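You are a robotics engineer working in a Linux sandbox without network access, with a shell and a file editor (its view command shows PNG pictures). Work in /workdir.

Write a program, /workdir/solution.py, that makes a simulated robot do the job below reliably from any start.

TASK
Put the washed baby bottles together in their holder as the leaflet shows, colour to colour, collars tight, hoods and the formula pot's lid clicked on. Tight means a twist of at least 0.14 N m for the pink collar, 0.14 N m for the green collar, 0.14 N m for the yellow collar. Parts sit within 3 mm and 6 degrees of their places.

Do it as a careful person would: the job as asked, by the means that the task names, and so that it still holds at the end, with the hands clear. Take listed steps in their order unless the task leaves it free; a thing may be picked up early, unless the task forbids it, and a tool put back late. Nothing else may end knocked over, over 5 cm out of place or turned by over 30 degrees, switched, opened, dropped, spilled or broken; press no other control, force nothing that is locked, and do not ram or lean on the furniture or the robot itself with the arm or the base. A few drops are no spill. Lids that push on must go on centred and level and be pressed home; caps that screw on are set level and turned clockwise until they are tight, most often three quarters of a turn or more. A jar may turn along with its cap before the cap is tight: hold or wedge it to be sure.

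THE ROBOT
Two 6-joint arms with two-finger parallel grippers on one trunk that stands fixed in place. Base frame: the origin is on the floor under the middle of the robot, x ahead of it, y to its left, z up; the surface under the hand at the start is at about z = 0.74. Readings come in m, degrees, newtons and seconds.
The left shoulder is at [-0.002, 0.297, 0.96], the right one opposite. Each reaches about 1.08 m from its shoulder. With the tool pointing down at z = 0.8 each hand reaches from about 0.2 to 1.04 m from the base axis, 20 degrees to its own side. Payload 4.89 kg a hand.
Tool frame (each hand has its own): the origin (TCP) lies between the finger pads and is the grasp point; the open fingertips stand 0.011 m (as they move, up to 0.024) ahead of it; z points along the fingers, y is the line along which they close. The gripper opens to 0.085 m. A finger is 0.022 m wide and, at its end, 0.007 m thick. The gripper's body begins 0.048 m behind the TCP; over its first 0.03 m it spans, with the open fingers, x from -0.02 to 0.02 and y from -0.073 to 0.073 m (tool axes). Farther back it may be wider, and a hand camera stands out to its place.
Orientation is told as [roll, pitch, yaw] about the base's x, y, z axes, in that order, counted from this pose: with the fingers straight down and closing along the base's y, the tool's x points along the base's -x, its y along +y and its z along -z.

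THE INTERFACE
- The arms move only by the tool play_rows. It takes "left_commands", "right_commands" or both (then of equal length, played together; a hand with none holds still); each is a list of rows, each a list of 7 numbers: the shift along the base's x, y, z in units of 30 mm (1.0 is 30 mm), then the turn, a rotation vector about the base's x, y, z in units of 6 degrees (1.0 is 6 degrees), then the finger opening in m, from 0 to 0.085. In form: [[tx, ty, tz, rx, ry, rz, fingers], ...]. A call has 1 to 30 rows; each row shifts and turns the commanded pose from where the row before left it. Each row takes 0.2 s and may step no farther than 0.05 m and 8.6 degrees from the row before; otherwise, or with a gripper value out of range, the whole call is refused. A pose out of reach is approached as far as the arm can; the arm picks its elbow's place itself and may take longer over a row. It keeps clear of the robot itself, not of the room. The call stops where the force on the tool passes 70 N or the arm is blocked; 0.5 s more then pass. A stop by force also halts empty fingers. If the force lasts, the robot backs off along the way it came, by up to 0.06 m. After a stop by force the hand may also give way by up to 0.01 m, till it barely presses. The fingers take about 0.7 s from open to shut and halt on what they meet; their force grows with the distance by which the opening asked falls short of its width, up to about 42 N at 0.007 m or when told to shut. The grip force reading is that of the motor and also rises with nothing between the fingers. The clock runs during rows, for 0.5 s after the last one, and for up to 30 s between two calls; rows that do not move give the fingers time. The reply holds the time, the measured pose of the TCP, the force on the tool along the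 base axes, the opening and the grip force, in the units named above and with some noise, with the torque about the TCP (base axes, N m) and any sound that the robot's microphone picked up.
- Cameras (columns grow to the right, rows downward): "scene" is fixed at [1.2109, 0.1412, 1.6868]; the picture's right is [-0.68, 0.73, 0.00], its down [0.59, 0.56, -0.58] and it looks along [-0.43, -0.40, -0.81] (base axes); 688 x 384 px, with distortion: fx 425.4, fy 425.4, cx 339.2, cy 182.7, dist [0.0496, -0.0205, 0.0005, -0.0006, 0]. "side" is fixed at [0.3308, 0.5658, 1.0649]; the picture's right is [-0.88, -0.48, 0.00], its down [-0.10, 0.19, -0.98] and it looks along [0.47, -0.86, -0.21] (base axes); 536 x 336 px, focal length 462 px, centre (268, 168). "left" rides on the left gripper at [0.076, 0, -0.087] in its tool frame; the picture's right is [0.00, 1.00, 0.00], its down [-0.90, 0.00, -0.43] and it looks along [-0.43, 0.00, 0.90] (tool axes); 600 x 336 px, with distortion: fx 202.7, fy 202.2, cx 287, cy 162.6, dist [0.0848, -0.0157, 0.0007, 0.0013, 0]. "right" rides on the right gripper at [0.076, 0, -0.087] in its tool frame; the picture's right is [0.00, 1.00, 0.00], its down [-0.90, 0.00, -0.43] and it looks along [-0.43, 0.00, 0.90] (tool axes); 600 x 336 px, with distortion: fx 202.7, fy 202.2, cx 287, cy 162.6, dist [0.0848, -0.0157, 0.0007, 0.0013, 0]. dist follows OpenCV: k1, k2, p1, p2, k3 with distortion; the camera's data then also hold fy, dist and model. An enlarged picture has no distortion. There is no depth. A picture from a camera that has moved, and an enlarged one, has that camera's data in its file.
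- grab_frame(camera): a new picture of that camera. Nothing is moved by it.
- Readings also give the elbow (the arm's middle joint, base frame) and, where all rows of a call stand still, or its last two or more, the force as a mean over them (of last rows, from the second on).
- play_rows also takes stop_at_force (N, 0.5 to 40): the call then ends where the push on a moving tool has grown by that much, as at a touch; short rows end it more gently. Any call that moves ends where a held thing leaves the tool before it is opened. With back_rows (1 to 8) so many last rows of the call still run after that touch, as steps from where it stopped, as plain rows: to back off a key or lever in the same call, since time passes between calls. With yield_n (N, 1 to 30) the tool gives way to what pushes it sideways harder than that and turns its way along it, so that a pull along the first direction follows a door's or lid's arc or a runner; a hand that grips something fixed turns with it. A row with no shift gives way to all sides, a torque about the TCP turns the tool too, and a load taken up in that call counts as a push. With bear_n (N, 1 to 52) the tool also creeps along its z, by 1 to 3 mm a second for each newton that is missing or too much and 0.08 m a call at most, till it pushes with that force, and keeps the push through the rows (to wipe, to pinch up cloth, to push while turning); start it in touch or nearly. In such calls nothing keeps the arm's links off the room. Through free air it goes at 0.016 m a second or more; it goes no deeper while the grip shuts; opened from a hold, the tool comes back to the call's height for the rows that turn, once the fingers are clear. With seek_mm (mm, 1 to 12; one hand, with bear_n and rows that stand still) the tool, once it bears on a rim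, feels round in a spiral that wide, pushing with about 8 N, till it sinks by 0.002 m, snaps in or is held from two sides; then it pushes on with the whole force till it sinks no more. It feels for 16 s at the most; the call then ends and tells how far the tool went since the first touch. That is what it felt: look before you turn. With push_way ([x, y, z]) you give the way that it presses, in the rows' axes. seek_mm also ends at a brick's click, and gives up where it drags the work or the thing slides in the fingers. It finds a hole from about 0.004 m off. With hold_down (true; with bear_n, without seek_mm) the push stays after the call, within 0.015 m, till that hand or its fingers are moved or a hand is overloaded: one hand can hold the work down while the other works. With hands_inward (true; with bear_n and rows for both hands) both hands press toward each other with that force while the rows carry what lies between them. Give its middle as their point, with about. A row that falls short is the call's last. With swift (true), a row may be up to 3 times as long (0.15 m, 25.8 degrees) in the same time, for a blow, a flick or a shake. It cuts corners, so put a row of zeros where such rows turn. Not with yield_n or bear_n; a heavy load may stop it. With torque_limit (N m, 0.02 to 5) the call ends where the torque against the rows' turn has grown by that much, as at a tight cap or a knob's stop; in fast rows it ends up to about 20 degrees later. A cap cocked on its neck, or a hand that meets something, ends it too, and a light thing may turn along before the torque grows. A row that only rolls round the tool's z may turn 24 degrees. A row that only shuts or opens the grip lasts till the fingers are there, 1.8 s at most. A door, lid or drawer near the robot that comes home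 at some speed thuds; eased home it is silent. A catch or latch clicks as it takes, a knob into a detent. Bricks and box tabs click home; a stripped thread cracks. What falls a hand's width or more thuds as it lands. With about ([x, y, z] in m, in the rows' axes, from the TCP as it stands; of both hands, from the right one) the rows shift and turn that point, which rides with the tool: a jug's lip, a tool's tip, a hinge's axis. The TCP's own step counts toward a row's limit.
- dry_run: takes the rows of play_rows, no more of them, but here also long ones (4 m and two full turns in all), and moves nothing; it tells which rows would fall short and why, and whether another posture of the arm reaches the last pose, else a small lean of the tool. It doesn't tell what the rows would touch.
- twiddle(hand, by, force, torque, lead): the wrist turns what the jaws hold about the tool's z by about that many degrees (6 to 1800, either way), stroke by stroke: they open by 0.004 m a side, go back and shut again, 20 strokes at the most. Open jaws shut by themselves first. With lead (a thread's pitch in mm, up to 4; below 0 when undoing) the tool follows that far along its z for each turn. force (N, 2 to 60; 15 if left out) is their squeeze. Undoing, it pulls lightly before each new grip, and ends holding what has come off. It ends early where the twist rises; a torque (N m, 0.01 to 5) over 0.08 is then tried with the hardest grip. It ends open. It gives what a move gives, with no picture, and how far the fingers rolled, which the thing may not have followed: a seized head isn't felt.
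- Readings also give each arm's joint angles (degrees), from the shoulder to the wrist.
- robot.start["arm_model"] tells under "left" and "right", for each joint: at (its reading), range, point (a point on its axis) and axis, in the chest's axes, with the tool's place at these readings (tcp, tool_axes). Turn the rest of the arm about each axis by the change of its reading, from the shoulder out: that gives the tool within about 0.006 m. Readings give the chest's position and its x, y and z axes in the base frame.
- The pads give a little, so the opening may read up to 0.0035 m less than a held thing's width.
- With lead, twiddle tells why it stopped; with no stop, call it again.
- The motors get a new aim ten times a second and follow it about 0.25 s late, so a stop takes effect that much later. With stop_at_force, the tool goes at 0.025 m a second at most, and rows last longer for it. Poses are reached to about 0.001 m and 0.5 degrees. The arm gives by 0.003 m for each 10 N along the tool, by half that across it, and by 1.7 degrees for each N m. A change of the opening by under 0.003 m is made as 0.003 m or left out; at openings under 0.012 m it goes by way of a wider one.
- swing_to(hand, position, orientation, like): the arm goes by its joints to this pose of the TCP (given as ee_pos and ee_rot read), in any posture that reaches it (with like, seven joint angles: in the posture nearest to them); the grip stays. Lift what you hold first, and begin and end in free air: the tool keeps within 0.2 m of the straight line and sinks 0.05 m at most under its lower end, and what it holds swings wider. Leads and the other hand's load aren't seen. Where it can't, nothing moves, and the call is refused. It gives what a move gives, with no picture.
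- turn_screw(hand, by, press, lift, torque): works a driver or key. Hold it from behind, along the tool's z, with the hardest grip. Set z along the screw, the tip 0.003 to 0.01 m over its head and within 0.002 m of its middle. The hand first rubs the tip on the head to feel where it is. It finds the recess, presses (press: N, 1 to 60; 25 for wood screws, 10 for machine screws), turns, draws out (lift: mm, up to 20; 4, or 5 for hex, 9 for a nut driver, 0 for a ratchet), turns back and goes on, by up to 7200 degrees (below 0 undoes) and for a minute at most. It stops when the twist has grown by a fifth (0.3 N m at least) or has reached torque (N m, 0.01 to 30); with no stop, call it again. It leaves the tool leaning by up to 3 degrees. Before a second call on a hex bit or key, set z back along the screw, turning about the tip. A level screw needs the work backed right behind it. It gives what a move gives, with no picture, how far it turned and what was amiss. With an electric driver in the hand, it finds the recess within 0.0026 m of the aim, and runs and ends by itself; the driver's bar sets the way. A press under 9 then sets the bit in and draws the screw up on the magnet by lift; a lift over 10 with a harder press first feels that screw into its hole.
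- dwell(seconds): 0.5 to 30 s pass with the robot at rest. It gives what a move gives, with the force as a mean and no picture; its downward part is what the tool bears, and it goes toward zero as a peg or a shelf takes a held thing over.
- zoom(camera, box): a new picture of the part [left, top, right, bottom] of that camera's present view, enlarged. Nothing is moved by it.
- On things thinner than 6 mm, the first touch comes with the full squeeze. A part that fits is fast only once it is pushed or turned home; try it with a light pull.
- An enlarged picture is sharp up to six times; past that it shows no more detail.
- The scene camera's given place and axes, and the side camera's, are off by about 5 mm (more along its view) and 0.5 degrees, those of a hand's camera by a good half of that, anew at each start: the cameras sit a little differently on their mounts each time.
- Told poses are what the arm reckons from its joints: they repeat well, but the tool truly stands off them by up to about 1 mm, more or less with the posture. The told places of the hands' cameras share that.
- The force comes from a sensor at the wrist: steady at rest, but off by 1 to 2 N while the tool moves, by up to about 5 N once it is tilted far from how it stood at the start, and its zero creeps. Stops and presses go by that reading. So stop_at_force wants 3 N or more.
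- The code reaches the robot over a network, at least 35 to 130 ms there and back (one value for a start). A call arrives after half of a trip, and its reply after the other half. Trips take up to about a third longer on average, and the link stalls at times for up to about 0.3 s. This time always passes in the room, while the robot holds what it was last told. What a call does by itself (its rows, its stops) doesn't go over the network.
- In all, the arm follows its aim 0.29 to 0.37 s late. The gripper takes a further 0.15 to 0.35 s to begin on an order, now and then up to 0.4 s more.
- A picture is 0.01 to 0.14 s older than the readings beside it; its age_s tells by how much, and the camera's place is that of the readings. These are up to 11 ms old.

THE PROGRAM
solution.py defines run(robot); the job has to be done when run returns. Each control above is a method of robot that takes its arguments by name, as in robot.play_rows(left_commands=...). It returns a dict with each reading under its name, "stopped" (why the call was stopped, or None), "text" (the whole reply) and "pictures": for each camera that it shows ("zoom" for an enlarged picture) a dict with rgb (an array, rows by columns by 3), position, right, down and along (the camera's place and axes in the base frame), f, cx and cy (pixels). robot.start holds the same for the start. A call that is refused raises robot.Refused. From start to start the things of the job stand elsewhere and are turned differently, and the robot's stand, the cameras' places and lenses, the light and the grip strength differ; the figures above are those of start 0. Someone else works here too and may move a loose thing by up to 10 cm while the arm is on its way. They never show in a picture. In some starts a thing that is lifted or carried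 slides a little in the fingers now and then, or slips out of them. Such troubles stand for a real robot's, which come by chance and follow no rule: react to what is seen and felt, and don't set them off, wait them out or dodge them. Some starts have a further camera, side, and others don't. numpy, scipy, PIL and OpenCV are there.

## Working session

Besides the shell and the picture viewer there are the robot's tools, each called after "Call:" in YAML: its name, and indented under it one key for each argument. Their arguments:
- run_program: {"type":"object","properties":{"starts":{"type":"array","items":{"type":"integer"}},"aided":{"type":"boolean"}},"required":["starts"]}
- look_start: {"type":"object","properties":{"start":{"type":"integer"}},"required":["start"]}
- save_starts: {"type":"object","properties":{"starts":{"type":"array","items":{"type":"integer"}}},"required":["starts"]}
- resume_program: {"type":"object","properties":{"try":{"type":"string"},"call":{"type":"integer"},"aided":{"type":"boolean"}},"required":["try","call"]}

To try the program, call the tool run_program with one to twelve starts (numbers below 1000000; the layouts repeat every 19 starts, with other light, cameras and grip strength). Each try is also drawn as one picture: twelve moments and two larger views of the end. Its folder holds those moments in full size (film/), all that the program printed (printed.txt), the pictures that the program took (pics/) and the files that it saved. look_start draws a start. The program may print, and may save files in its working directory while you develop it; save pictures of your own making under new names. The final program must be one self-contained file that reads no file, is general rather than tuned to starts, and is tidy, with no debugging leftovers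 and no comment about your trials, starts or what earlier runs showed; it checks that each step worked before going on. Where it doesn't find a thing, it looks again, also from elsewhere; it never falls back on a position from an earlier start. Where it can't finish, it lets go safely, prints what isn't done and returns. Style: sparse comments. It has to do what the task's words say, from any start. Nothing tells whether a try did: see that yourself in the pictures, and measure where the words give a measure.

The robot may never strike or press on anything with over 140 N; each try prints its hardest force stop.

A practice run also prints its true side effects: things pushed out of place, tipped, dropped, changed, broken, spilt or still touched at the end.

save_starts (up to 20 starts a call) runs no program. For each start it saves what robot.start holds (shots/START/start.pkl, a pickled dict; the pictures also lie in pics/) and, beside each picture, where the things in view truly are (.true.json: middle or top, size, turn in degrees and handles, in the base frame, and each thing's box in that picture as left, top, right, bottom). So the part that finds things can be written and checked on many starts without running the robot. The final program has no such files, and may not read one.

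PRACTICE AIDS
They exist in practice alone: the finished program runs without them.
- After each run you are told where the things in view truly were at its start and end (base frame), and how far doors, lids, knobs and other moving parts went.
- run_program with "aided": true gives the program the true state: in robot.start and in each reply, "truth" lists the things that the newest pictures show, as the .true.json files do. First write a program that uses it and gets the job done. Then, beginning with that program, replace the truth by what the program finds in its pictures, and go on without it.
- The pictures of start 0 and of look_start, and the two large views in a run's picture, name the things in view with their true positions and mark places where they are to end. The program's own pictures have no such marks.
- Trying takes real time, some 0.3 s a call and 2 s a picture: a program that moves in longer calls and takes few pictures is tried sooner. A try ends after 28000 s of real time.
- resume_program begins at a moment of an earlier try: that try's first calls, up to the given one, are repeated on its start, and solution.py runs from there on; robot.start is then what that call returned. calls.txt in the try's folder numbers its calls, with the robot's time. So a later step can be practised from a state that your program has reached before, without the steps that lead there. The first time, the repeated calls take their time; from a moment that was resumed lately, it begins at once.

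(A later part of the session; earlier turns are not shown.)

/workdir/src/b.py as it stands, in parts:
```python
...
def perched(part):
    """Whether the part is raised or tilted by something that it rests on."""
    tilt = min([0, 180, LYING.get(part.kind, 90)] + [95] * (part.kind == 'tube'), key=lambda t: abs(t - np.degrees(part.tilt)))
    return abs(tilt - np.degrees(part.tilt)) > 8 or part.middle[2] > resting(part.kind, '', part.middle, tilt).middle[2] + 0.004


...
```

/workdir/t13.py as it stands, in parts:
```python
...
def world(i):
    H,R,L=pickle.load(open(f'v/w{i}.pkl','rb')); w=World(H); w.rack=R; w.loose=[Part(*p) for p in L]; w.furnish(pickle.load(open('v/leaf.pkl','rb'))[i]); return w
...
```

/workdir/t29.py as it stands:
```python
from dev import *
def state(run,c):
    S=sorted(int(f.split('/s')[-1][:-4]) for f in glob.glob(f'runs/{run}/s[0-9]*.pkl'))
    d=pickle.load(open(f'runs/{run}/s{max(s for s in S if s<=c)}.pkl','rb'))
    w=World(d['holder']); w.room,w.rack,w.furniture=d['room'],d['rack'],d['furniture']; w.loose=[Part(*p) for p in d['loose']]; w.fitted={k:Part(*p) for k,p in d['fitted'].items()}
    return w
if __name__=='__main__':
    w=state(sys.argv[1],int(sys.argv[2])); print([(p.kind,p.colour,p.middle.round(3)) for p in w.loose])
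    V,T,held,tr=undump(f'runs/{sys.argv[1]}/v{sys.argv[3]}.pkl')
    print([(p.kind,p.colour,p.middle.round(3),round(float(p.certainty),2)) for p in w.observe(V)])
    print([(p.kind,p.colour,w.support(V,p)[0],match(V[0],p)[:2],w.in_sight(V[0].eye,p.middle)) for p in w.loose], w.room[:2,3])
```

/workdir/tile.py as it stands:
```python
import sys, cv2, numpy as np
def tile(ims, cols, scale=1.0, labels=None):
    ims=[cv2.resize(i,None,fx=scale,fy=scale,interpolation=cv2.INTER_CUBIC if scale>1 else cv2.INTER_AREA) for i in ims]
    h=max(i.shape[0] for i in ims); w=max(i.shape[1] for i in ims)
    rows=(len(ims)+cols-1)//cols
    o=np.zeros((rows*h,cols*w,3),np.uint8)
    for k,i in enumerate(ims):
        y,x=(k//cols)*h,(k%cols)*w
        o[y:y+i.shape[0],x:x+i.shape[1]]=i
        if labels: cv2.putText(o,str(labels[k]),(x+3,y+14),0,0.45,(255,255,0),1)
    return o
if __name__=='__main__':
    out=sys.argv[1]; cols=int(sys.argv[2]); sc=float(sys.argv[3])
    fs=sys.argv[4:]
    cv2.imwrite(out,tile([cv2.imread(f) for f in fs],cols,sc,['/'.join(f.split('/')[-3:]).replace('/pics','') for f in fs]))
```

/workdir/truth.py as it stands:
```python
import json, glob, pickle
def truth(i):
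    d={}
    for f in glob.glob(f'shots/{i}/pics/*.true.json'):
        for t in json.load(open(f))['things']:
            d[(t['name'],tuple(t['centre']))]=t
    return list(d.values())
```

```bash
cd /workdir && sed -n 346,660p src/d.py; cat x8.py; cat t13.py; cat mk.py
```

```text
        plan, arm = self.plan, self.arms[self.plan.hand]
        self.travel(arm, shifted(plan.place, UP * 0.03))
        T = first([self.aim(arm, arm.look(), plan.goal), plan.place])
        arm.go([shifted(T, UP * 0.015)])
        arm.lower(T, 0.003)
        note('  set down', plan.goal.middle, arm.above(T))
        self.world.loose.append(settled(plan.goal))
        self.let_go(arm)

    def track(self, views, guess=None):
        """Follows the holder by its rings, as it may shift under the work."""
        world, held = self.world, [self.right.held.carried(self.right.pose)] if self.right.held else []
        bare = [view.without([*world.fitted.values(), *held]) for view in views]
        holder, _, share = fit_holder(bare, world.holder if guess is None else guess, self.right.mount)
        note('  track', share, 1000 * (holder - world.holder)[:2, 3])
        if share > 0.5:
            world.move_holder(holder)
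        return share > 0.5

    def confirm(self, views, part, least_share=0.3):
        """Tells whether a part on top of its stack is there, and notes just where."""
        shown = Part(part.kind, part.colour, part.foot, hidden=SUNK.get(part.kind, 0.0))
        seen, share = fit(views, shown, [0.0005, 0.0005, 0, 0, 0, 0], reaches=(0.003, 0.002, 0.0012))
        if share > 0.2 or least_share < 0.35: note('  confirm', part.kind, share, 1000 * (seen.foot - part.foot)[:2], versus(None, seen))
        if share > least_share and norm(seen.foot - part.foot) < 0.004:
            top = vent_hole(views, seen) if part.kind == 'tube' else seen.at(seen.length)
            if top is not None:
                part.move(top - UP * part.length, UP)
                if part.kind == 'tube': note('  hole', 1000 * (part.foot - seen.foot)[:2], versus(None, part))
        return share > least_share

    def insert(self, well):
        arm, kind = self.right, self.plan.part.kind
        self.travel(arm, shifted(self.plan.place, UP * (ENTRIES[kind] + 0.03)))
        view = arm.look()
        if not self.track([view]) and kind != 'tube':
            raise Trouble('the holder is not where it was')
        if kind == 'teat' and not self.confirm([view.without([arm.held.carried(arm.pose)])], self.world.fitted['tube', well]):
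            raise Trouble('the vent tube is not in its bottle')
        goal = self.world.seat(kind, well)
        T = self.aim(arm, view, goal)
        if T is None:
            raise Trouble('the part sits askew in the fingers')
        arm.go([shifted(T, UP * (ENTRIES[kind] + 0.006))])
        arm.settle(shifted(T, UP * (ENTRIES[kind] + 0.006)))
        if not (self.seat_teat(T) if kind == 'teat' else self.land(kind, T)):
            arm.go([shifted(arm.pose, UP * (ENTRIES[kind] + 0.02 - arm.above(T)))], step=0.01)
            raise Trouble('the part does not go into its place')
        if kind == 'collar':
            goal.move(np.append(arm.held.carried(arm.pose).foot[:2], goal.foot[2]), UP)
        self.world.fitted[kind, well] = goal
        self.let_go(arm)

    def finish(self, kind, well):
        """Makes fast a part that has been let go on its seat, and checks it."""
        arm, part, high = self.right, self.world.fitted[kind, well], 0.0
        if kind == 'tube' or kind in SNAPPING and not arm.clicked():
            high = self.tap(arm, part, self.world.stack(well), 5 if kind == 'tube' else 32)
        if kind == 'collar':
            self.screw(well)
            high = self.tap(arm, part, self.world.stack(well), 4, 0.033)
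        if high < -0.005:
            self.touched, self.absent = self.world.fitted.pop((kind, well)), (kind, well)
            raise Trouble('the part has come off')
        if high > (0.0015 if kind in SNAPPING else 0.003) and not (kind in SNAPPING and arm.clicked()):
            raise Trouble('the part stands too high')
        if kind in CARRIERS.values():
            view = arm.look()
            self.track([view])
            if not self.confirm([view], self.world.fitted[kind, well]) and kind != 'collar':
                raise Trouble('the part did not stay in its place')
        self.done.add((kind, well))

    def land(self, kind, T):
        """Lowers the held part onto its seat, and tells whether it got there."""
        arm, (home, caught) = self.right, LANDINGS[kind]

        def down():
            return arm.above(T) < home or arm.clicked()

        arm.play(rest=3)
        idle = arm.read('force'), arm.read('ft_torque')
        short = arm.lower(T, 0.002 if kind == 'tube' else 0.008)
        note('  lowered', short, arm.read('force') - arm.idle_force)
        if not -0.007 < short < caught:
            return False
        for step in HOPS if kind in ('collar', *SNAPPING) else ():
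            if not down():
                arm.press(7, rest=6)
            if not down():
                T = self.hop(T, step, *idle)
        for width in (3, 5):
            if not down():
                arm.press(6, seek_mm=width)
                note('  seek', arm.above(T), 1000 * (arm.pose - T)[:2, 3], (arm.readings['stopped'] or '')[30:60])
        for force in (12, 18, 23) if kind in SNAPPING and down() else ():
            if not arm.clicked():
                arm.press(force, rest=5)
                note('  pressed', arm.above(T), force, arm.heard)
        return down()

    def hop(self, T, step, idle_force, idle_torque):
        """A cap that is off centre bears on the side where its neck is. Sets it down again a step that way."""
        arm = self.right
        arm.play(rest=3)
        force = arm.read('force') - idle_force
        lever = arm.pose[:3, 3] - arm.held.carried(arm.pose).foot
        way = np.cross(UP, arm.read('ft_torque') - idle_torque + np.cross(lever, force))
        note('  hop', arm.above(T), 1000 * way[:2] / max(force[2], 1), force)
        if force[2] > 3:
            T, height = shifted(T, step * way / (norm(way) + 1e-9)), arm.above(T) + 0.005
            arm.go([shifted(arm.pose, UP * 0.005), shifted(T, UP * height)])
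            arm.lower(T, 0.008)
        return T

    def seat_teat(self, T):
        """Squeezed, a teat does not go over the vent tube: the fingers slacken, let it drop, and feel for its flange."""
        arm, level = self.right, shifted(T, UP * (self.plan.place[2, 3] - T[2, 3]))
        if arm.lower(shifted(T, UP * 0.014), 0) > 0.004:
            return False
        arm.held = None
        for k, shift in enumerate(TEAT_SEARCH):
            if k:
                arm.play([shifted(arm.pose, UP * 0.003)])
            arm.grip(TEAT_LIGHT)
            if k:
                arm.play([shifted(arm.pose, UP * (0.014 - arm.above(level))), shifted(level, shift + UP * 0.014)], step=0.003)
            arm.lower(shifted(level if k else T, shift))
            note('  lowered', arm.above(level if k else T))
            arm.ease()
            arm.play(opening=TEAT_FREE, rest=2)
            high = arm.lower(shifted(level, shift), 0.004)
            note('  flange', high + 0.002, k, arm.read('force') - arm.idle_force)
            if high < 0.0015:
                break
        return True

    def tap(self, arm, part, work, force, opening=0.0):
        """Presses on a part's top with the fingertips, and returns how much too high it stands."""
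        T = self.planner.pressing(arm.hand, part.at(part.length), opening, work)
        self.travel(arm, shifted(T, UP * 0.05), opening)
        arm.go([shifted(T, UP * 0.02)])
        for options in ({}, {'seek_mm': 3}) if arm.lower(T, 0.007) > -0.005 else ():
            arm.press(force, rest=4 + force // 5, **options)
            arm.ease()
            if arm.above(T) < 0.003 or opening:
                break
        high = arm.above(T)
        note('  tap', high, part.kind)
        arm.go([shifted(arm.pose, UP * 0.055)], step=0.02)
        return high

    def screw(self, well):
        """Turns the collar stroke by stroke till it is tight."""
        collar = self.world.fitted['collar', well].copy(UP * PITCH * FREE_RUN / (2 * np.pi))
        arm, opening = self.right, bites(collar)[1].opening
        start, length = self.planner.stroke(collar, self.world.stack(well))
        self.travel(arm, backed(start, 0.055), opening)
        arm.play([start], step=0.005, stop_at_force=5)
        if arm.off(start) > 0.004:
            raise Trouble('the fingers met something')
        total, tight = 0.0, 0
        while tight < 3 and total < 2 * FREE_RUN:
            arm.settle(start)
            idle = arm.read('ft_torque')
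            arm.play(opening=0.0)
            if total < FREE_RUN - 0.1:
                angle = min(length, FREE_RUN - total)
                sunk = self.run_down(collar, angle)
                collar, start = collar.copy(-UP * sunk), shifted(start, -UP * sunk)
            else:
                twists = self.tighten(collar, length, idle, 3 - tight)
                angle, tight = len(twists) * NUDGE, tight + sum(twist > TIGHT for twist in twists)
            total += angle
            arm.ease()
            arm.play(opening=opening)
            arm.go([turned(start, rot(2, -a), collar.foot) for a in np.linspace(angle, 0, int(angle / 0.13) + 2)])
        arm.go([backed(start, 0.055)], step=0.015)
        if tight < 3:
            raise Trouble('the collar does not get tight')

    def run_down(self, collar, angle):
        """Turns the gripped collar down its thread, and returns how far it sank."""
        arm = self.right
        level = arm.pose
        arm.press(7)
        top = shifted(level, UP * arm.above(level))
        arm.press(7, [shifted(turned(top, rot(2, -a), collar.foot), -UP * PITCH * a / (2 * np.pi))
                      for a in np.linspace(0, angle, int(angle / 0.13) + 2)[1:]], rest=3)
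        note('  stroke', np.degrees(angle), -arm.above(top), arm.read('ft_torque'), arm.read('gripper_width'), arm.readings['stopped'])
        return np.clip(-arm.above(top), 0, 0.0005 + PITCH * angle / (2 * np.pi))

    def tighten(self, collar, length, idle, wanted):
        """Wedges the bottle in its well by leaning it, and nudges the collar on. Returns the twists felt."""
        arm, leans = self.right, np.linspace(0, LEAN, 7)[1:]
        leaned = self.planner.leaned(pose(collar.foot), collar, LEAN)
        centre, axis = leaned[:3, 3], leaned[:3, 2]
        arm.press(15, [self.planner.leaned(arm.pose, collar, a) for a in leans], way=-axis)
        twists = []
        while (len(twists) + 1) * NUDGE < min(length, 2.5) and sum(twist > TIGHT for twist in twists) < wanted:
            arm.press(15, [turned(arm.pose, turn(-axis * NUDGE * k / 3), centre) for k in (1, 2, 3)], 2, -axis)
            twists.append((arm.read('ft_torque') - idle + np.cross(arm.pose[:3, 3] - centre, arm.read('force'))) @ axis)
        note('  twists', np.round(twists, 2))
        arm.press(8, [self.planner.leaned(arm.pose, collar, -a) for a in leans])
        return twists

    def recover(self, well):
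        """Frees the hand after a step has gone wrong, looks the holder over, and finds the part again."""
        arm, world = self.active, self.world
        if arm.held is None:
            self.lost_at = np.append(arm.pose[:2, 3], TABLE)
            arm.play(opening=min(0.085, max(arm.opening, arm.read('gripper_width') + 0.01)))
            arm.play([backed(arm.pose, 0.05)], step=0.01)
        else:
            arm.play([shifted(arm.pose, UP * 0.02)], step=0.01)
            self.plan = self.planner.putting_down(self.plan, well)
            self.set_down()
        lost = self.touched
        world.loose = [part for part in world.loose if part is not lost]
        views = self.review()
        if lost and len(world.alike(lost.sort)) < world.needed()[lost.sort]:
            self.search(lost.sort, chain([views], self.wider_looks()))
        else:
            world.observe(views)

    def review(self):
        """Follows the holder, notes what has dropped into its place or come off, and returns the views taken."""
        world = self.world
        views = [self.look_at(world.holder[:3, 3] + UP * 0.08, 0.26, yaw) for yaw in (-20, 20)]
        if not self.track(views) and not self.track(views, spot_holder(views)[0]):
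            raise Trouble('the holder is not where it was')
        for well in WELLS:
            due = first(world.seat(*step) for step in STEPS if step[1] == well and step not in world.fitted)
            if due and (due.kind, well) != self.absent and self.confirm(views, due, 0.4):
                world.fitted[due.kind, well] = due
            for top in reversed(world.stack(well)):
                if top.kind not in OWN_COLOURS or self.confirm(views, top):
                    break
                del world.fitted[top.kind, well]
        self.done &= set(world.fitted)
        return views

    def attempt(self, action, well, *details):
        self.touched = None
        try:
            return action(well, *details)
        except Trouble as trouble:
            print(f'At the {well} well: {trouble}.')
            note('TROUBLE', well, details, trouble)
        for _ in range(3):
            self.planner.failed.append(self.bound_for)
            try:
                return self.recover(well)
            except Trouble as trouble:
                print(f'While putting that right: {trouble}.')
                note('TROUBLE in recovery', trouble)
        if self.active.held:
            raise Trouble('a part cannot be put down')

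    def add(self, well, kind):
        def replan(part):
            return self.planner.best([part], well) if part.sort == sort_of(kind, well) else self.planner.staging(part, well)

        self.right.heard = ''
        if (kind, well) not in self.world.fitted:
            self.take(self.approach(self.planner.best(self.find(sort_of(kind, well)), well), replan))
            if not self.plan.fits:
                return self.set_down()
            self.right.heard = ''
            self.insert(well)
        self.finish(kind, well)

    def bring_out(self, well):
        """Moves a part that the bottles would shut in, while the way to it is still open."""
        complete = {step: self.world.seat(*step) for step in STEPS}
        plan = first(self.planner.staging(part, well) for part in self.world.loose
                     if part.kind != 'bottle' and not self.planner.graspable(part, [], complete))
        if plan:
            self.take(self.approach(plan, lambda part: self.planner.staging(part, well)))
            self.set_down()

    def work(self):
        for _ in range(3):
            self.attempt(self.bring_out, 'green')
        tries = Counter()
        while True:
            stuck = {well for kind, well in STEPS if tries[kind, well] >= ATTEMPTS and (kind, well) not in self.done}
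            step = first(step for step in STEPS if step not in self.done and step[1] not in stuck)
            if step is None:
                return
            tries[step] += 1
            checkpoint(self)
            self.attempt(self.add, *step[::-1])

    def stand_clear(self):
        """Lets down whatever is still held, and takes the hand away from the work."""
        arm = self.active
        if arm.held:
            arm.lower(shifted(arm.pose, UP * (TABLE - arm.pose[2, 3])))
            self.let_go(arm)
        if self.planner:
            self.travel(arm, PARKED[arm.hand])


def run(robot):
    job = Job(robot)
    for stages in ((job.prepare, job.work), (job.stand_clear,)):
        try:
            for stage in stages:
                stage()
        except Trouble as trouble:
            print(f'Stopping: {trouble}.')
    left = [f'{kind} in the {well} well' for kind, well in STEPS if (kind, well) not in job.done]
    print('Not done: ' + ', '.join(left) + '.' if left else 'The bottles and the pot are put together.')
_RNG = np.random.default_rng()
_P = {'bottle': 0.3, 'tube': 0.4, 'teat': 0.3, 'collar': 0.25, 'hood': 0.25, 'pot': 0.3, 'lid': 0.3}
_travel = Job.travel
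def _travel_drop(self, arm, T, opening=None):
    if self.active is arm and arm.held and _RNG.random() < _P[arm.held.kind] and _S.get('drops', 0) < 12:
        _S['drop'] = arm
    try:
        _travel(self, arm, T, opening)
    finally:
        _S['drop'] = None
Job.travel = _travel_drop
_get = _Spy.__getattr__
def _get_drop(self, name):
    call = _get(self, name)
    def dropping(**kw):
        arm = _S.get('drop')
        if name == 'play_rows' and arm and len(kw[arm.hand + '_commands']) > 4:
            rows = [list(r) for r in kw[arm.hand + '_commands']]
            k = int(_RNG.integers(0, len(rows) - 3))
            w = float(min(0.085, arm.read('gripper_width') + 0.012))
            rows = rows[:k] + [r[:6] + [w] for r in rows[k:k + 3]]
            _S['drop'] = None; _S['drops'] = _S.get('drops', 0) + 1
            r = dict(call(**{arm.hand + '_commands': rows}))
            r['stopped'] = 'the held thing left the tool'
            note('DROP', arm.held.kind, arm.held.colour, np.array(r[arm.hand + '_ee_pos']))
            return r
        return call(**kw)
    return dropping
_Spy.__getattr__ = _get_drop
from dev import *
def world(i):
    H,R,L=pickle.load(open(f'v/w{i}.pkl','rb')); w=World(H); w.rack=R; w.loose=[Part(*p) for p in L]; w.furnish(pickle.load(open('v/leaf.pkl','rb'))[i]); return w
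def slant(p): return np.degrees(np.arccos(np.clip(-p.grasp[:3,2]@p.part.axis,-1,1)))
def sim(i):
    w=world(i); Q={h:inverse(h,PARKED[h]) for h in MIRROR}; Q0=dict(Q)
    pl=Planner(w,lambda h:Q[h]); out=[]; t=time.time()
    def run(plan,rise):
        h=plan.hand; part=plan.part; G=plan.grasp
        for o in MIRROR:
            if o!=h: Q[o]=Q0[o]
        st='a'
        try:
            pl.route(h,backed(G,standoff(part)),plan.bite.opening); Q[h]=inverse(h,shifted(G,UP*lift(part))); st='b'
            w.loose.remove(part); S=part.spheres(); load=np.c_[apply(np.linalg.inv(G)@part.frame,S[:,:3]),S[:,3]]
            pl.route(h,shifted(plan.place,UP*rise),plan.bite.width,load)
        except Trouble as e:
            out.append(f'ROUTE{st}!{part.kind}')
            if part in w.loose: w.loose.remove(part)
        Q[h]=inverse(h,backed(plan.place,standoff(part)))
        if h=='left': Q[h]=Q0[h]
    complete={step:w.seat(*step) for step in STEPS}
    for p in list(w.loose):
        if p.kind!='bottle' and not pl.graspable(p,[],complete):
            st=pl.staging(p,'green')
            if st: out.append(f'<{p.kind} {st.hand[0]}{np.degrees(st.slant):.0f}>'); run(st,0.03); w.loose.append(st.goal)
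    for kind,well in STEPS:
        for _ in range(5):
            goal=w.seat(kind,well); parts=[p for p in w.loose if (p.kind,p.colour)==(kind,goal.colour)]
            try: p=pl.best(parts,well)
            except Trouble: out.append(f'FAIL!{kind}{well[0]}{(parts[0].middle-w.holder[:3,3])[:2].round(2)}'); w.loose.remove(parts[0]); w.fitted[kind,well]=goal; p=None; break
            if pl.least<0: out.append('~' if pl.least>-0.004 else '~~~')
            if p.fits: break
            out.append(f'[{p.part.kind[:2]} {p.hand[0]}{np.degrees(p.slant):.0f}/{p.bite.opening*1000:.0f}{chr(107)*int(p.bite.skew!=0)}]'); run(p,0.03); w.loose.append(settled(p.goal))
        if p is None: continue
        run(p,0.03+ENTRIES[kind]); w.fitted[kind,well]=goal
        if slant(p)>1 and kind!='tube' or p.bite.opening!=bites(p.part)[0].opening: out.append(f'{kind[:2]}{slant(p):.0f}'+'t'*int(p.bite.opening!=bites(p.part)[0].opening))
        try:
            if kind=='collar':
                a=np.degrees(pl.stroke(goal,w.stack(well))[1])
                if a<320: out.append(f's{a:.0f}')
            if kind in('tube','hood','lid','collar'): pl.pressing('right',goal.at(goal.length),0.033*(kind=='collar'),w.stack(well))
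        except Trouble as e: out.append('!'+str(e))
    print(i,f'{time.time()-t:.0f}s',' '.join(out),flush=True)
if __name__=='__main__':
    for i in map(int,sys.argv[1:]): sim(i)
"""mk.py [run call] [extra.py]: builds the dev solution.py"""
import sys, base64, glob
s=''.join(open(f).read() for f in sorted(glob.glob('/workdir/src/[a-e].py')))+open('/workdir/dbg.py').read()
a=sys.argv[1:]
if a and not a[0].endswith('.py'):
    s+=f"\n_STATE={base64.b64encode(open(f'{a[0]}/s{a[1]}.pkl','rb').read())!r}\n_CALL={a[1]}\nJob.prepare=_restore\n"; a=a[2:]
for f in a: s+='\n'+open(f).read()
compile(s,'s','exec'); open('/workdir/solution.py','w').write(s)
```

```bash
cd /workdir && cat dev.py; nproc; cat > /tmp/p.py <<'E'
from dev import *
from t13 import world
for i in range(19):
    w=world(i)
    print(i,[(p.kind,round(np.degrees(p.tilt)),round(p.middle[2],3)) for p in w.loose if perched(p)])
E
PYTHONPATH=. python /tmp/p.py; (for i in 0 1 2 3 4 5 6 7 8 9 10 11 12 13 14 15 16 17 18; do echo $i; done) | OMP_NUM_THREADS=1 xargs -P 4 -n 1 python t13.py
```

```text
import glob, pickle, time, sys, json
src=''.join(open(f).read() for f in sorted(glob.glob('/workdir/src/[a-e].py')))
exec(compile(src,'sol','exec'))
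import cam
from tile import tile
from truth import truth
np.set_printoptions(precision=4,suppress=True,linewidth=170)
def start(i): return pickle.load(open(f'/workdir/shots/{i}/start.pkl','rb'))
def draw(img,view,part,col=(0,255,0),s=1):
    P,N=outline(view,part)
    for u in view.project(P): cv2.circle(img,(int((u[0]+.5)*s),int((u[1]+.5)*s)),1 if s>1 else 0,col,-1)
def bgr(view,s=1):
    return cv2.resize(np.clip(view.image*view.white,0,255).astype(np.uint8)[:,:,::-1],None,fx=s,fy=s,interpolation=cv2.INTER_CUBIC)
def undump(name):
    ds,*more=pickle.load(open(name,'rb')); V=[]
    for d in ds:
        v=View.__new__(View); v.__dict__.update(d); v.image=(d['rgb']/d['white']).astype(np.float32); v.chroma=v.image@CHROMA.T; V.append(v)
    return (V,*more)
NAMES={'vent tube':('tube','blue'),'teat':('teat','amber'),'formula pot':('pot','purple'),'formula pot lid':('lid','purple')}
for c in ('pink','green','yellow'): NAMES.update({c+' baby bottle':('bottle',c),c+' collar':('collar',c),c+' hood':('hood',c)})
2
3 15s [tu l180/18] [tu r-85/54] te10 s150 ho2 [po r-20/70] li10
2 15s bo15 [tu r0/18] te2 s155 [po r30/70]
1 16s [bo r25/70] [tu r80/54] [tu r-85/54] co2 po8 li5
0 16s [bo r30/70] [tu r-80/54] co15 po15 [li r40/74]
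4 15s [te r-30/53] s130 co15 s145 ho10 po15 [li r35/74]
7 15s <hood r25> [bo r20/70] bo5 [bo r25/70] [tu r-105/54] ~ [tu l0/18k] te10 te2 co10 s65 co5 s160 [co r-25/68] ho15 ho5 [li r40/74]
6 16s tu55t s145 [co r-25/68] [po r-30/70] li8
5 17s s135 co5 s145 [ho r-30/68] [po r-20/70] [li r25/74]
10 13s [tu r-80/21] [tu l180/18] s150 co10 ho15
9 15s [bo r30/70] [tu r-90/54] te2 te8 s135 s145 ho15
8 16s tu50t [tu l-120/43] [tu l-95/54] te2 s145 [co r-25/68] ho10 [li r30/74]
11 16s [bo r20/70] [tu r80/54] [tu l-80/54] [te r-40/53] s145 co15 co5 [li r35/74]
14 15s bo10 [tu r80/54] [te r25/53] po5 li2
13 16s tu55t te8 [te r20/53] s145 co2 s155 [po r-20/70] [li r25/74]
12 17s [bo r20/70] [tu r80/54] [tu l-80/21] te10 s135 s145 ho10 [po r-35/70]
15 16s [tu r90/54] [te r-25/53] s145 ho10 po2
18 10s tu55t s155 po10 [li r35/74]
17 12s [bo r25/70] bo10 [tu r80/54] [te r35/53] s135 s145 [ho r-35/68] [ho l-2/68] po8 li2
16 14s [bo r20/70] [tu l90/21] [tu r-80/54] co15 ~ li2Traceback (most recent call last):
  File "/tmp/p.py", line 1, in <module>
    from dev import *
  File "/workdir/dev.py", line 3, in <module>
    exec(compile(src,'sol','exec'))
    ~~~~^^^^^^^^^^^^^^^^^^^^^^^^^^^
  File "sol", line 6, in <module>
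    from truth import truth
    ^^^^^^^^^^
ModuleNotFoundError: No module named 'cv2'
```

```bash
cd /workdir && echo $PYTHONPATH; PYTHONPATH=.:$PYTHONPATH python /tmp/p.py; cat t73.py t74.py t75.py; cat dbg.py
```

```text
0 []
1 []
2 []
3 []
4 []
5 []
6 []
7 []
8 []
9 []
10 []
11 []
12 []
13 []
14 []
15 []
16 []
17 []
18 []
from dev import *
import re
# every drop: where the dropped part truly is in the next pictures
out=[]
for f in sorted(glob.glob(f'runs/{sys.argv[1]}_*/log.txt')):
    run=f.split('/')[1]; L=open(f).read().splitlines()
    for i,l in enumerate(L):
        if ' DROP ' in l or ('left the tool' in l and '!' in l):
            v=int(l.split()[0].split('/v')[1]); prev=[x for x in L[:i] if ' take ' in x][-1].split(); kind,col=prev[3:5]
            def things(k):
                try: tr=pickle.load(open(f'runs/{run}/v{k}.pkl','rb'))[3]
                except FileNotFoundError: return []
                tr=tr['things'] if isinstance(tr,dict) else tr
                return [t for t in tr if NAMES.get(t['name'])==(kind,col)]
            old=things(v); new=[t for t in things(v+1)+things(v+2) if all(norm(np.array(t['centre'])-o['centre'])>0.004 for o in old)]
            nxt=[]
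            for x in L[i+1:]:
                if ' DROP ' in x or ('left the tool' in x and '!' in x) or ' lowered' in x: break
                if 'TROUBLE' in x and 'slipped' not in x: nxt.append(x.split(') ')[-1][:22])
            t=new[0] if new else None
            odd = nxt or (t and (t['foot_top_z'][0]>0.743))
            if odd: print(run[4:],l.split()[0],kind,col,t and (t['centre'],t['tilt']),len(nxt),nxt[:3])
            out.append(1)
print(len(out))
from dev import *
ims=[]
for a in sys.argv[1:]:
    run,k=a.split(':'); V,T,held,tr=undump(f'runs/{run}/v{k}.pkl'); im=bgr(V[0])[:230,70:530].copy(); cv2.putText(im,a,(5,15),0,0.5,(0,0,255),1); ims.append(im)
while len(ims)%3: ims.append(0*ims[0])
cv2.imwrite('/tmp/a.png',np.vstack([np.hstack(ims[i:i+3]) for i in range(0,len(ims),3)]))
from t29 import *
CASES=[('0',30,[11,12],'bottle','pink'),('0',421,[156,157],'tube','blue'),('1',795,[104,105],'pot','purple'),('10',433,[80,81],'teat','amber'),
 ('11',342,[64,65],'tube','blue'),('2',746,[105,106],'hood','green'),('4',329,[56,57],'teat','amber'),('4',775,[222,223],'collar','green'),
 ('6',187,[38,39],'tube','blue'),('8',737,[95,96],'pot','purple'),('9',193,[40,41],'tube','blue')]
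def load(run,ks):
    V=[];TR=[]
    for k in ks:
        v,T,held,tr=undump(f'runs/{run}/v{k}.pkl'); V+=v; TR+=tr['things'] if isinstance(tr,dict) else tr
    return V,TR
if __name__=='__main__':
  n=int(sys.argv[1])
  for s,c,ks,kind,col in CASES:
    run='055_start'+s; w=state(run,c); V,TR=load(run,range(ks[0],ks[0]+n))
    TR=[t for t in TR if NAMES.get(t['name'])==(kind,col) and t['foot_top_z'][1]>0.776+0.02*(kind=='hood') and not abs(t['centre'][2]-SEATS[kind]-TABLE-Part(kind,col,UP).length/2)<0.002 and abs(t['centre'][2]-0.759)>0.002]
    t=TR[0]; c=np.array(t['centre'])
    B=[v.without(w.fitted.values()) for v in V]
    for b in B: b.segment()
    t0=time.time()
    if kind=='tube':
        pts=c+0.005*np.mgrid[-9:10,-9:10,-9:10].reshape(3,-1).T
        spot=pts[np.argmax(sum(b.sample(cv2.GaussianBlur(b.masks[col]*np.float32(2)-b.open,(0,0),0.006/b.pixel(c)),pts) for b in B))]
    else: spot=c+[0.008,-0.008,0.012]
    R=list(fit_freely(B,kind,col,spot))
    print(s,kind,c,t['tilt'],round(time.time()-t0,1))
    for p,sh in sorted(R,key=lambda r:-r[1])[:3]: print('    ',round(sh,2),(1000*(p.middle-c)).round(0),round(np.degrees(p.tilt)),round(np.degrees(p.heading)),[round(b.filling(p),2) for b in B])


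import pickle as _pk, time as _t
_S = {'n': 0, 'truth': None, 'log': open('log.txt', 'w'), 'calls': 0, 'time': 0}
_NAMES = {'vent tube': ('tube', 'blue'), 'teat': ('teat', 'amber'), 'formula pot': ('pot', 'purple'), 'formula pot lid': ('lid', 'purple')}
for _c in ('pink', 'green', 'yellow'):
    _NAMES.update({_c + ' baby bottle': ('bottle', _c), _c + ' collar': ('collar', _c), _c + ' hood': ('hood', _c)})


def note(*a):
    def f(x):
        if isinstance(x, np.ndarray) and x.ndim:
            return '[' + ' '.join(f'{v:.3g}' if abs(v) >= 1 else f'{v:.3f}' for v in x.ravel()) + ']'
        return f'{float(x):.4g}' if isinstance(x, (float, np.floating, np.ndarray)) else str(x)
    print(f"{_S['calls']}/v{_S['n'] - 1}", *map(f, a), file=_S['log'], flush=True)


def versus(arm, part):
    T = _S['truth']
    if not T: return ''
    T = T['things'] if isinstance(T, dict) else T
    T = [t for t in T if _NAMES.get(t['name']) == (part.kind, part.colour)]
    if not T: return 'T?'
    key = 'centre' if 'centre' in T[0] else 'middle'
    t = min(T, key=lambda t: norm(np.array(t[key]) - part.middle))
    return 'err ' + str(np.round(1000 * (part.middle - np.array(t[key])), 1).tolist()) + f" tilt {np.degrees(part.tilt):.0f}/{t.get('tilt')}"


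class _Spy:
    def __init__(self, robot):
        self._r, self.start, self.Refused = robot, robot.start, robot.Refused
    def __getattr__(self, name):
        def call(**kw):
            _S['calls'] += 1
            r = getattr(self._r, name)(**kw)
            if r.get('truth'): _S['truth'] = r['truth']
            odd = [l for l in r['text'].splitlines() if l.startswith('heard') or 'reach' in l or 'other arm' in l]
            if odd or (r.get('stopped') and not kw.get('stop_at_force') and not kw.get('seek_mm')): note('   !', r.get('stopped'), *[l[:110] for l in odd])
            return r
        return call


_look = Arm.look
def _look_saved(self, *a, **k):
    v = _look(self, *a, **k)
    d = {k: x for k, x in v.__dict__.items() if k not in ('image', 'chroma')}
    d['rgb'] = np.round(v.image * v.white).astype(np.uint8)
    _pk.dump(([d], self.pose, self.held and (self.held.kind, self.held.colour, self.held.foot, self.held.axis), _S['truth']), open(f"v{_S['n']}.pkl", 'wb'))
    _S['n'] += 1
    return v
Arm.look = _look_saved
_run = run
def run(robot):
    _run(_Spy(robot))


def checkpoint(job):
    w = job.world
    P = lambda p: (p.kind, p.colour, p.foot, p.axis)
    _pk.dump(dict(holder=w.holder, room=w.room, rack=w.rack, furniture=w.furniture, loose=[P(p) for p in w.loose],
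                  fitted={k: P(p) for k, p in w.fitted.items()}, active=job.active.hand, done=job.done,
                  arms={h: (a.mount, a.white, a.opening) for h, a in job.arms.items()}), open(f"s{_S['calls']}.pkl", 'wb'))


def _restore(job):
    import base64
    d = _pk.loads(base64.b64decode(_STATE))
    w = job.world = World(d['holder'])
    w.room, w.rack, w.furniture = d['room'], d['rack'], d['furniture']
    w.loose = [Part(*p) for p in d['loose']]; w.fitted = {k: Part(*p) for k, p in d['fitted'].items()}
    job.planner = Planner(w, lambda hand: job.arms[hand].joints); job.active = job.arms[d['active']]
    for h, a in job.arms.items(): a.mount, a.white, a.opening = d['arms'][h]
    for a in job.arms.values(): a.calibrated = not np.allclose(a.mount, np.eye(4))
    job.done = d.get('done', set(w.fitted))
    _S['calls'] = _CALL
```

```bash
cd /workdir && python mk.py x8.py && wc -l solution.py
```

```text
1949 solution.py
```

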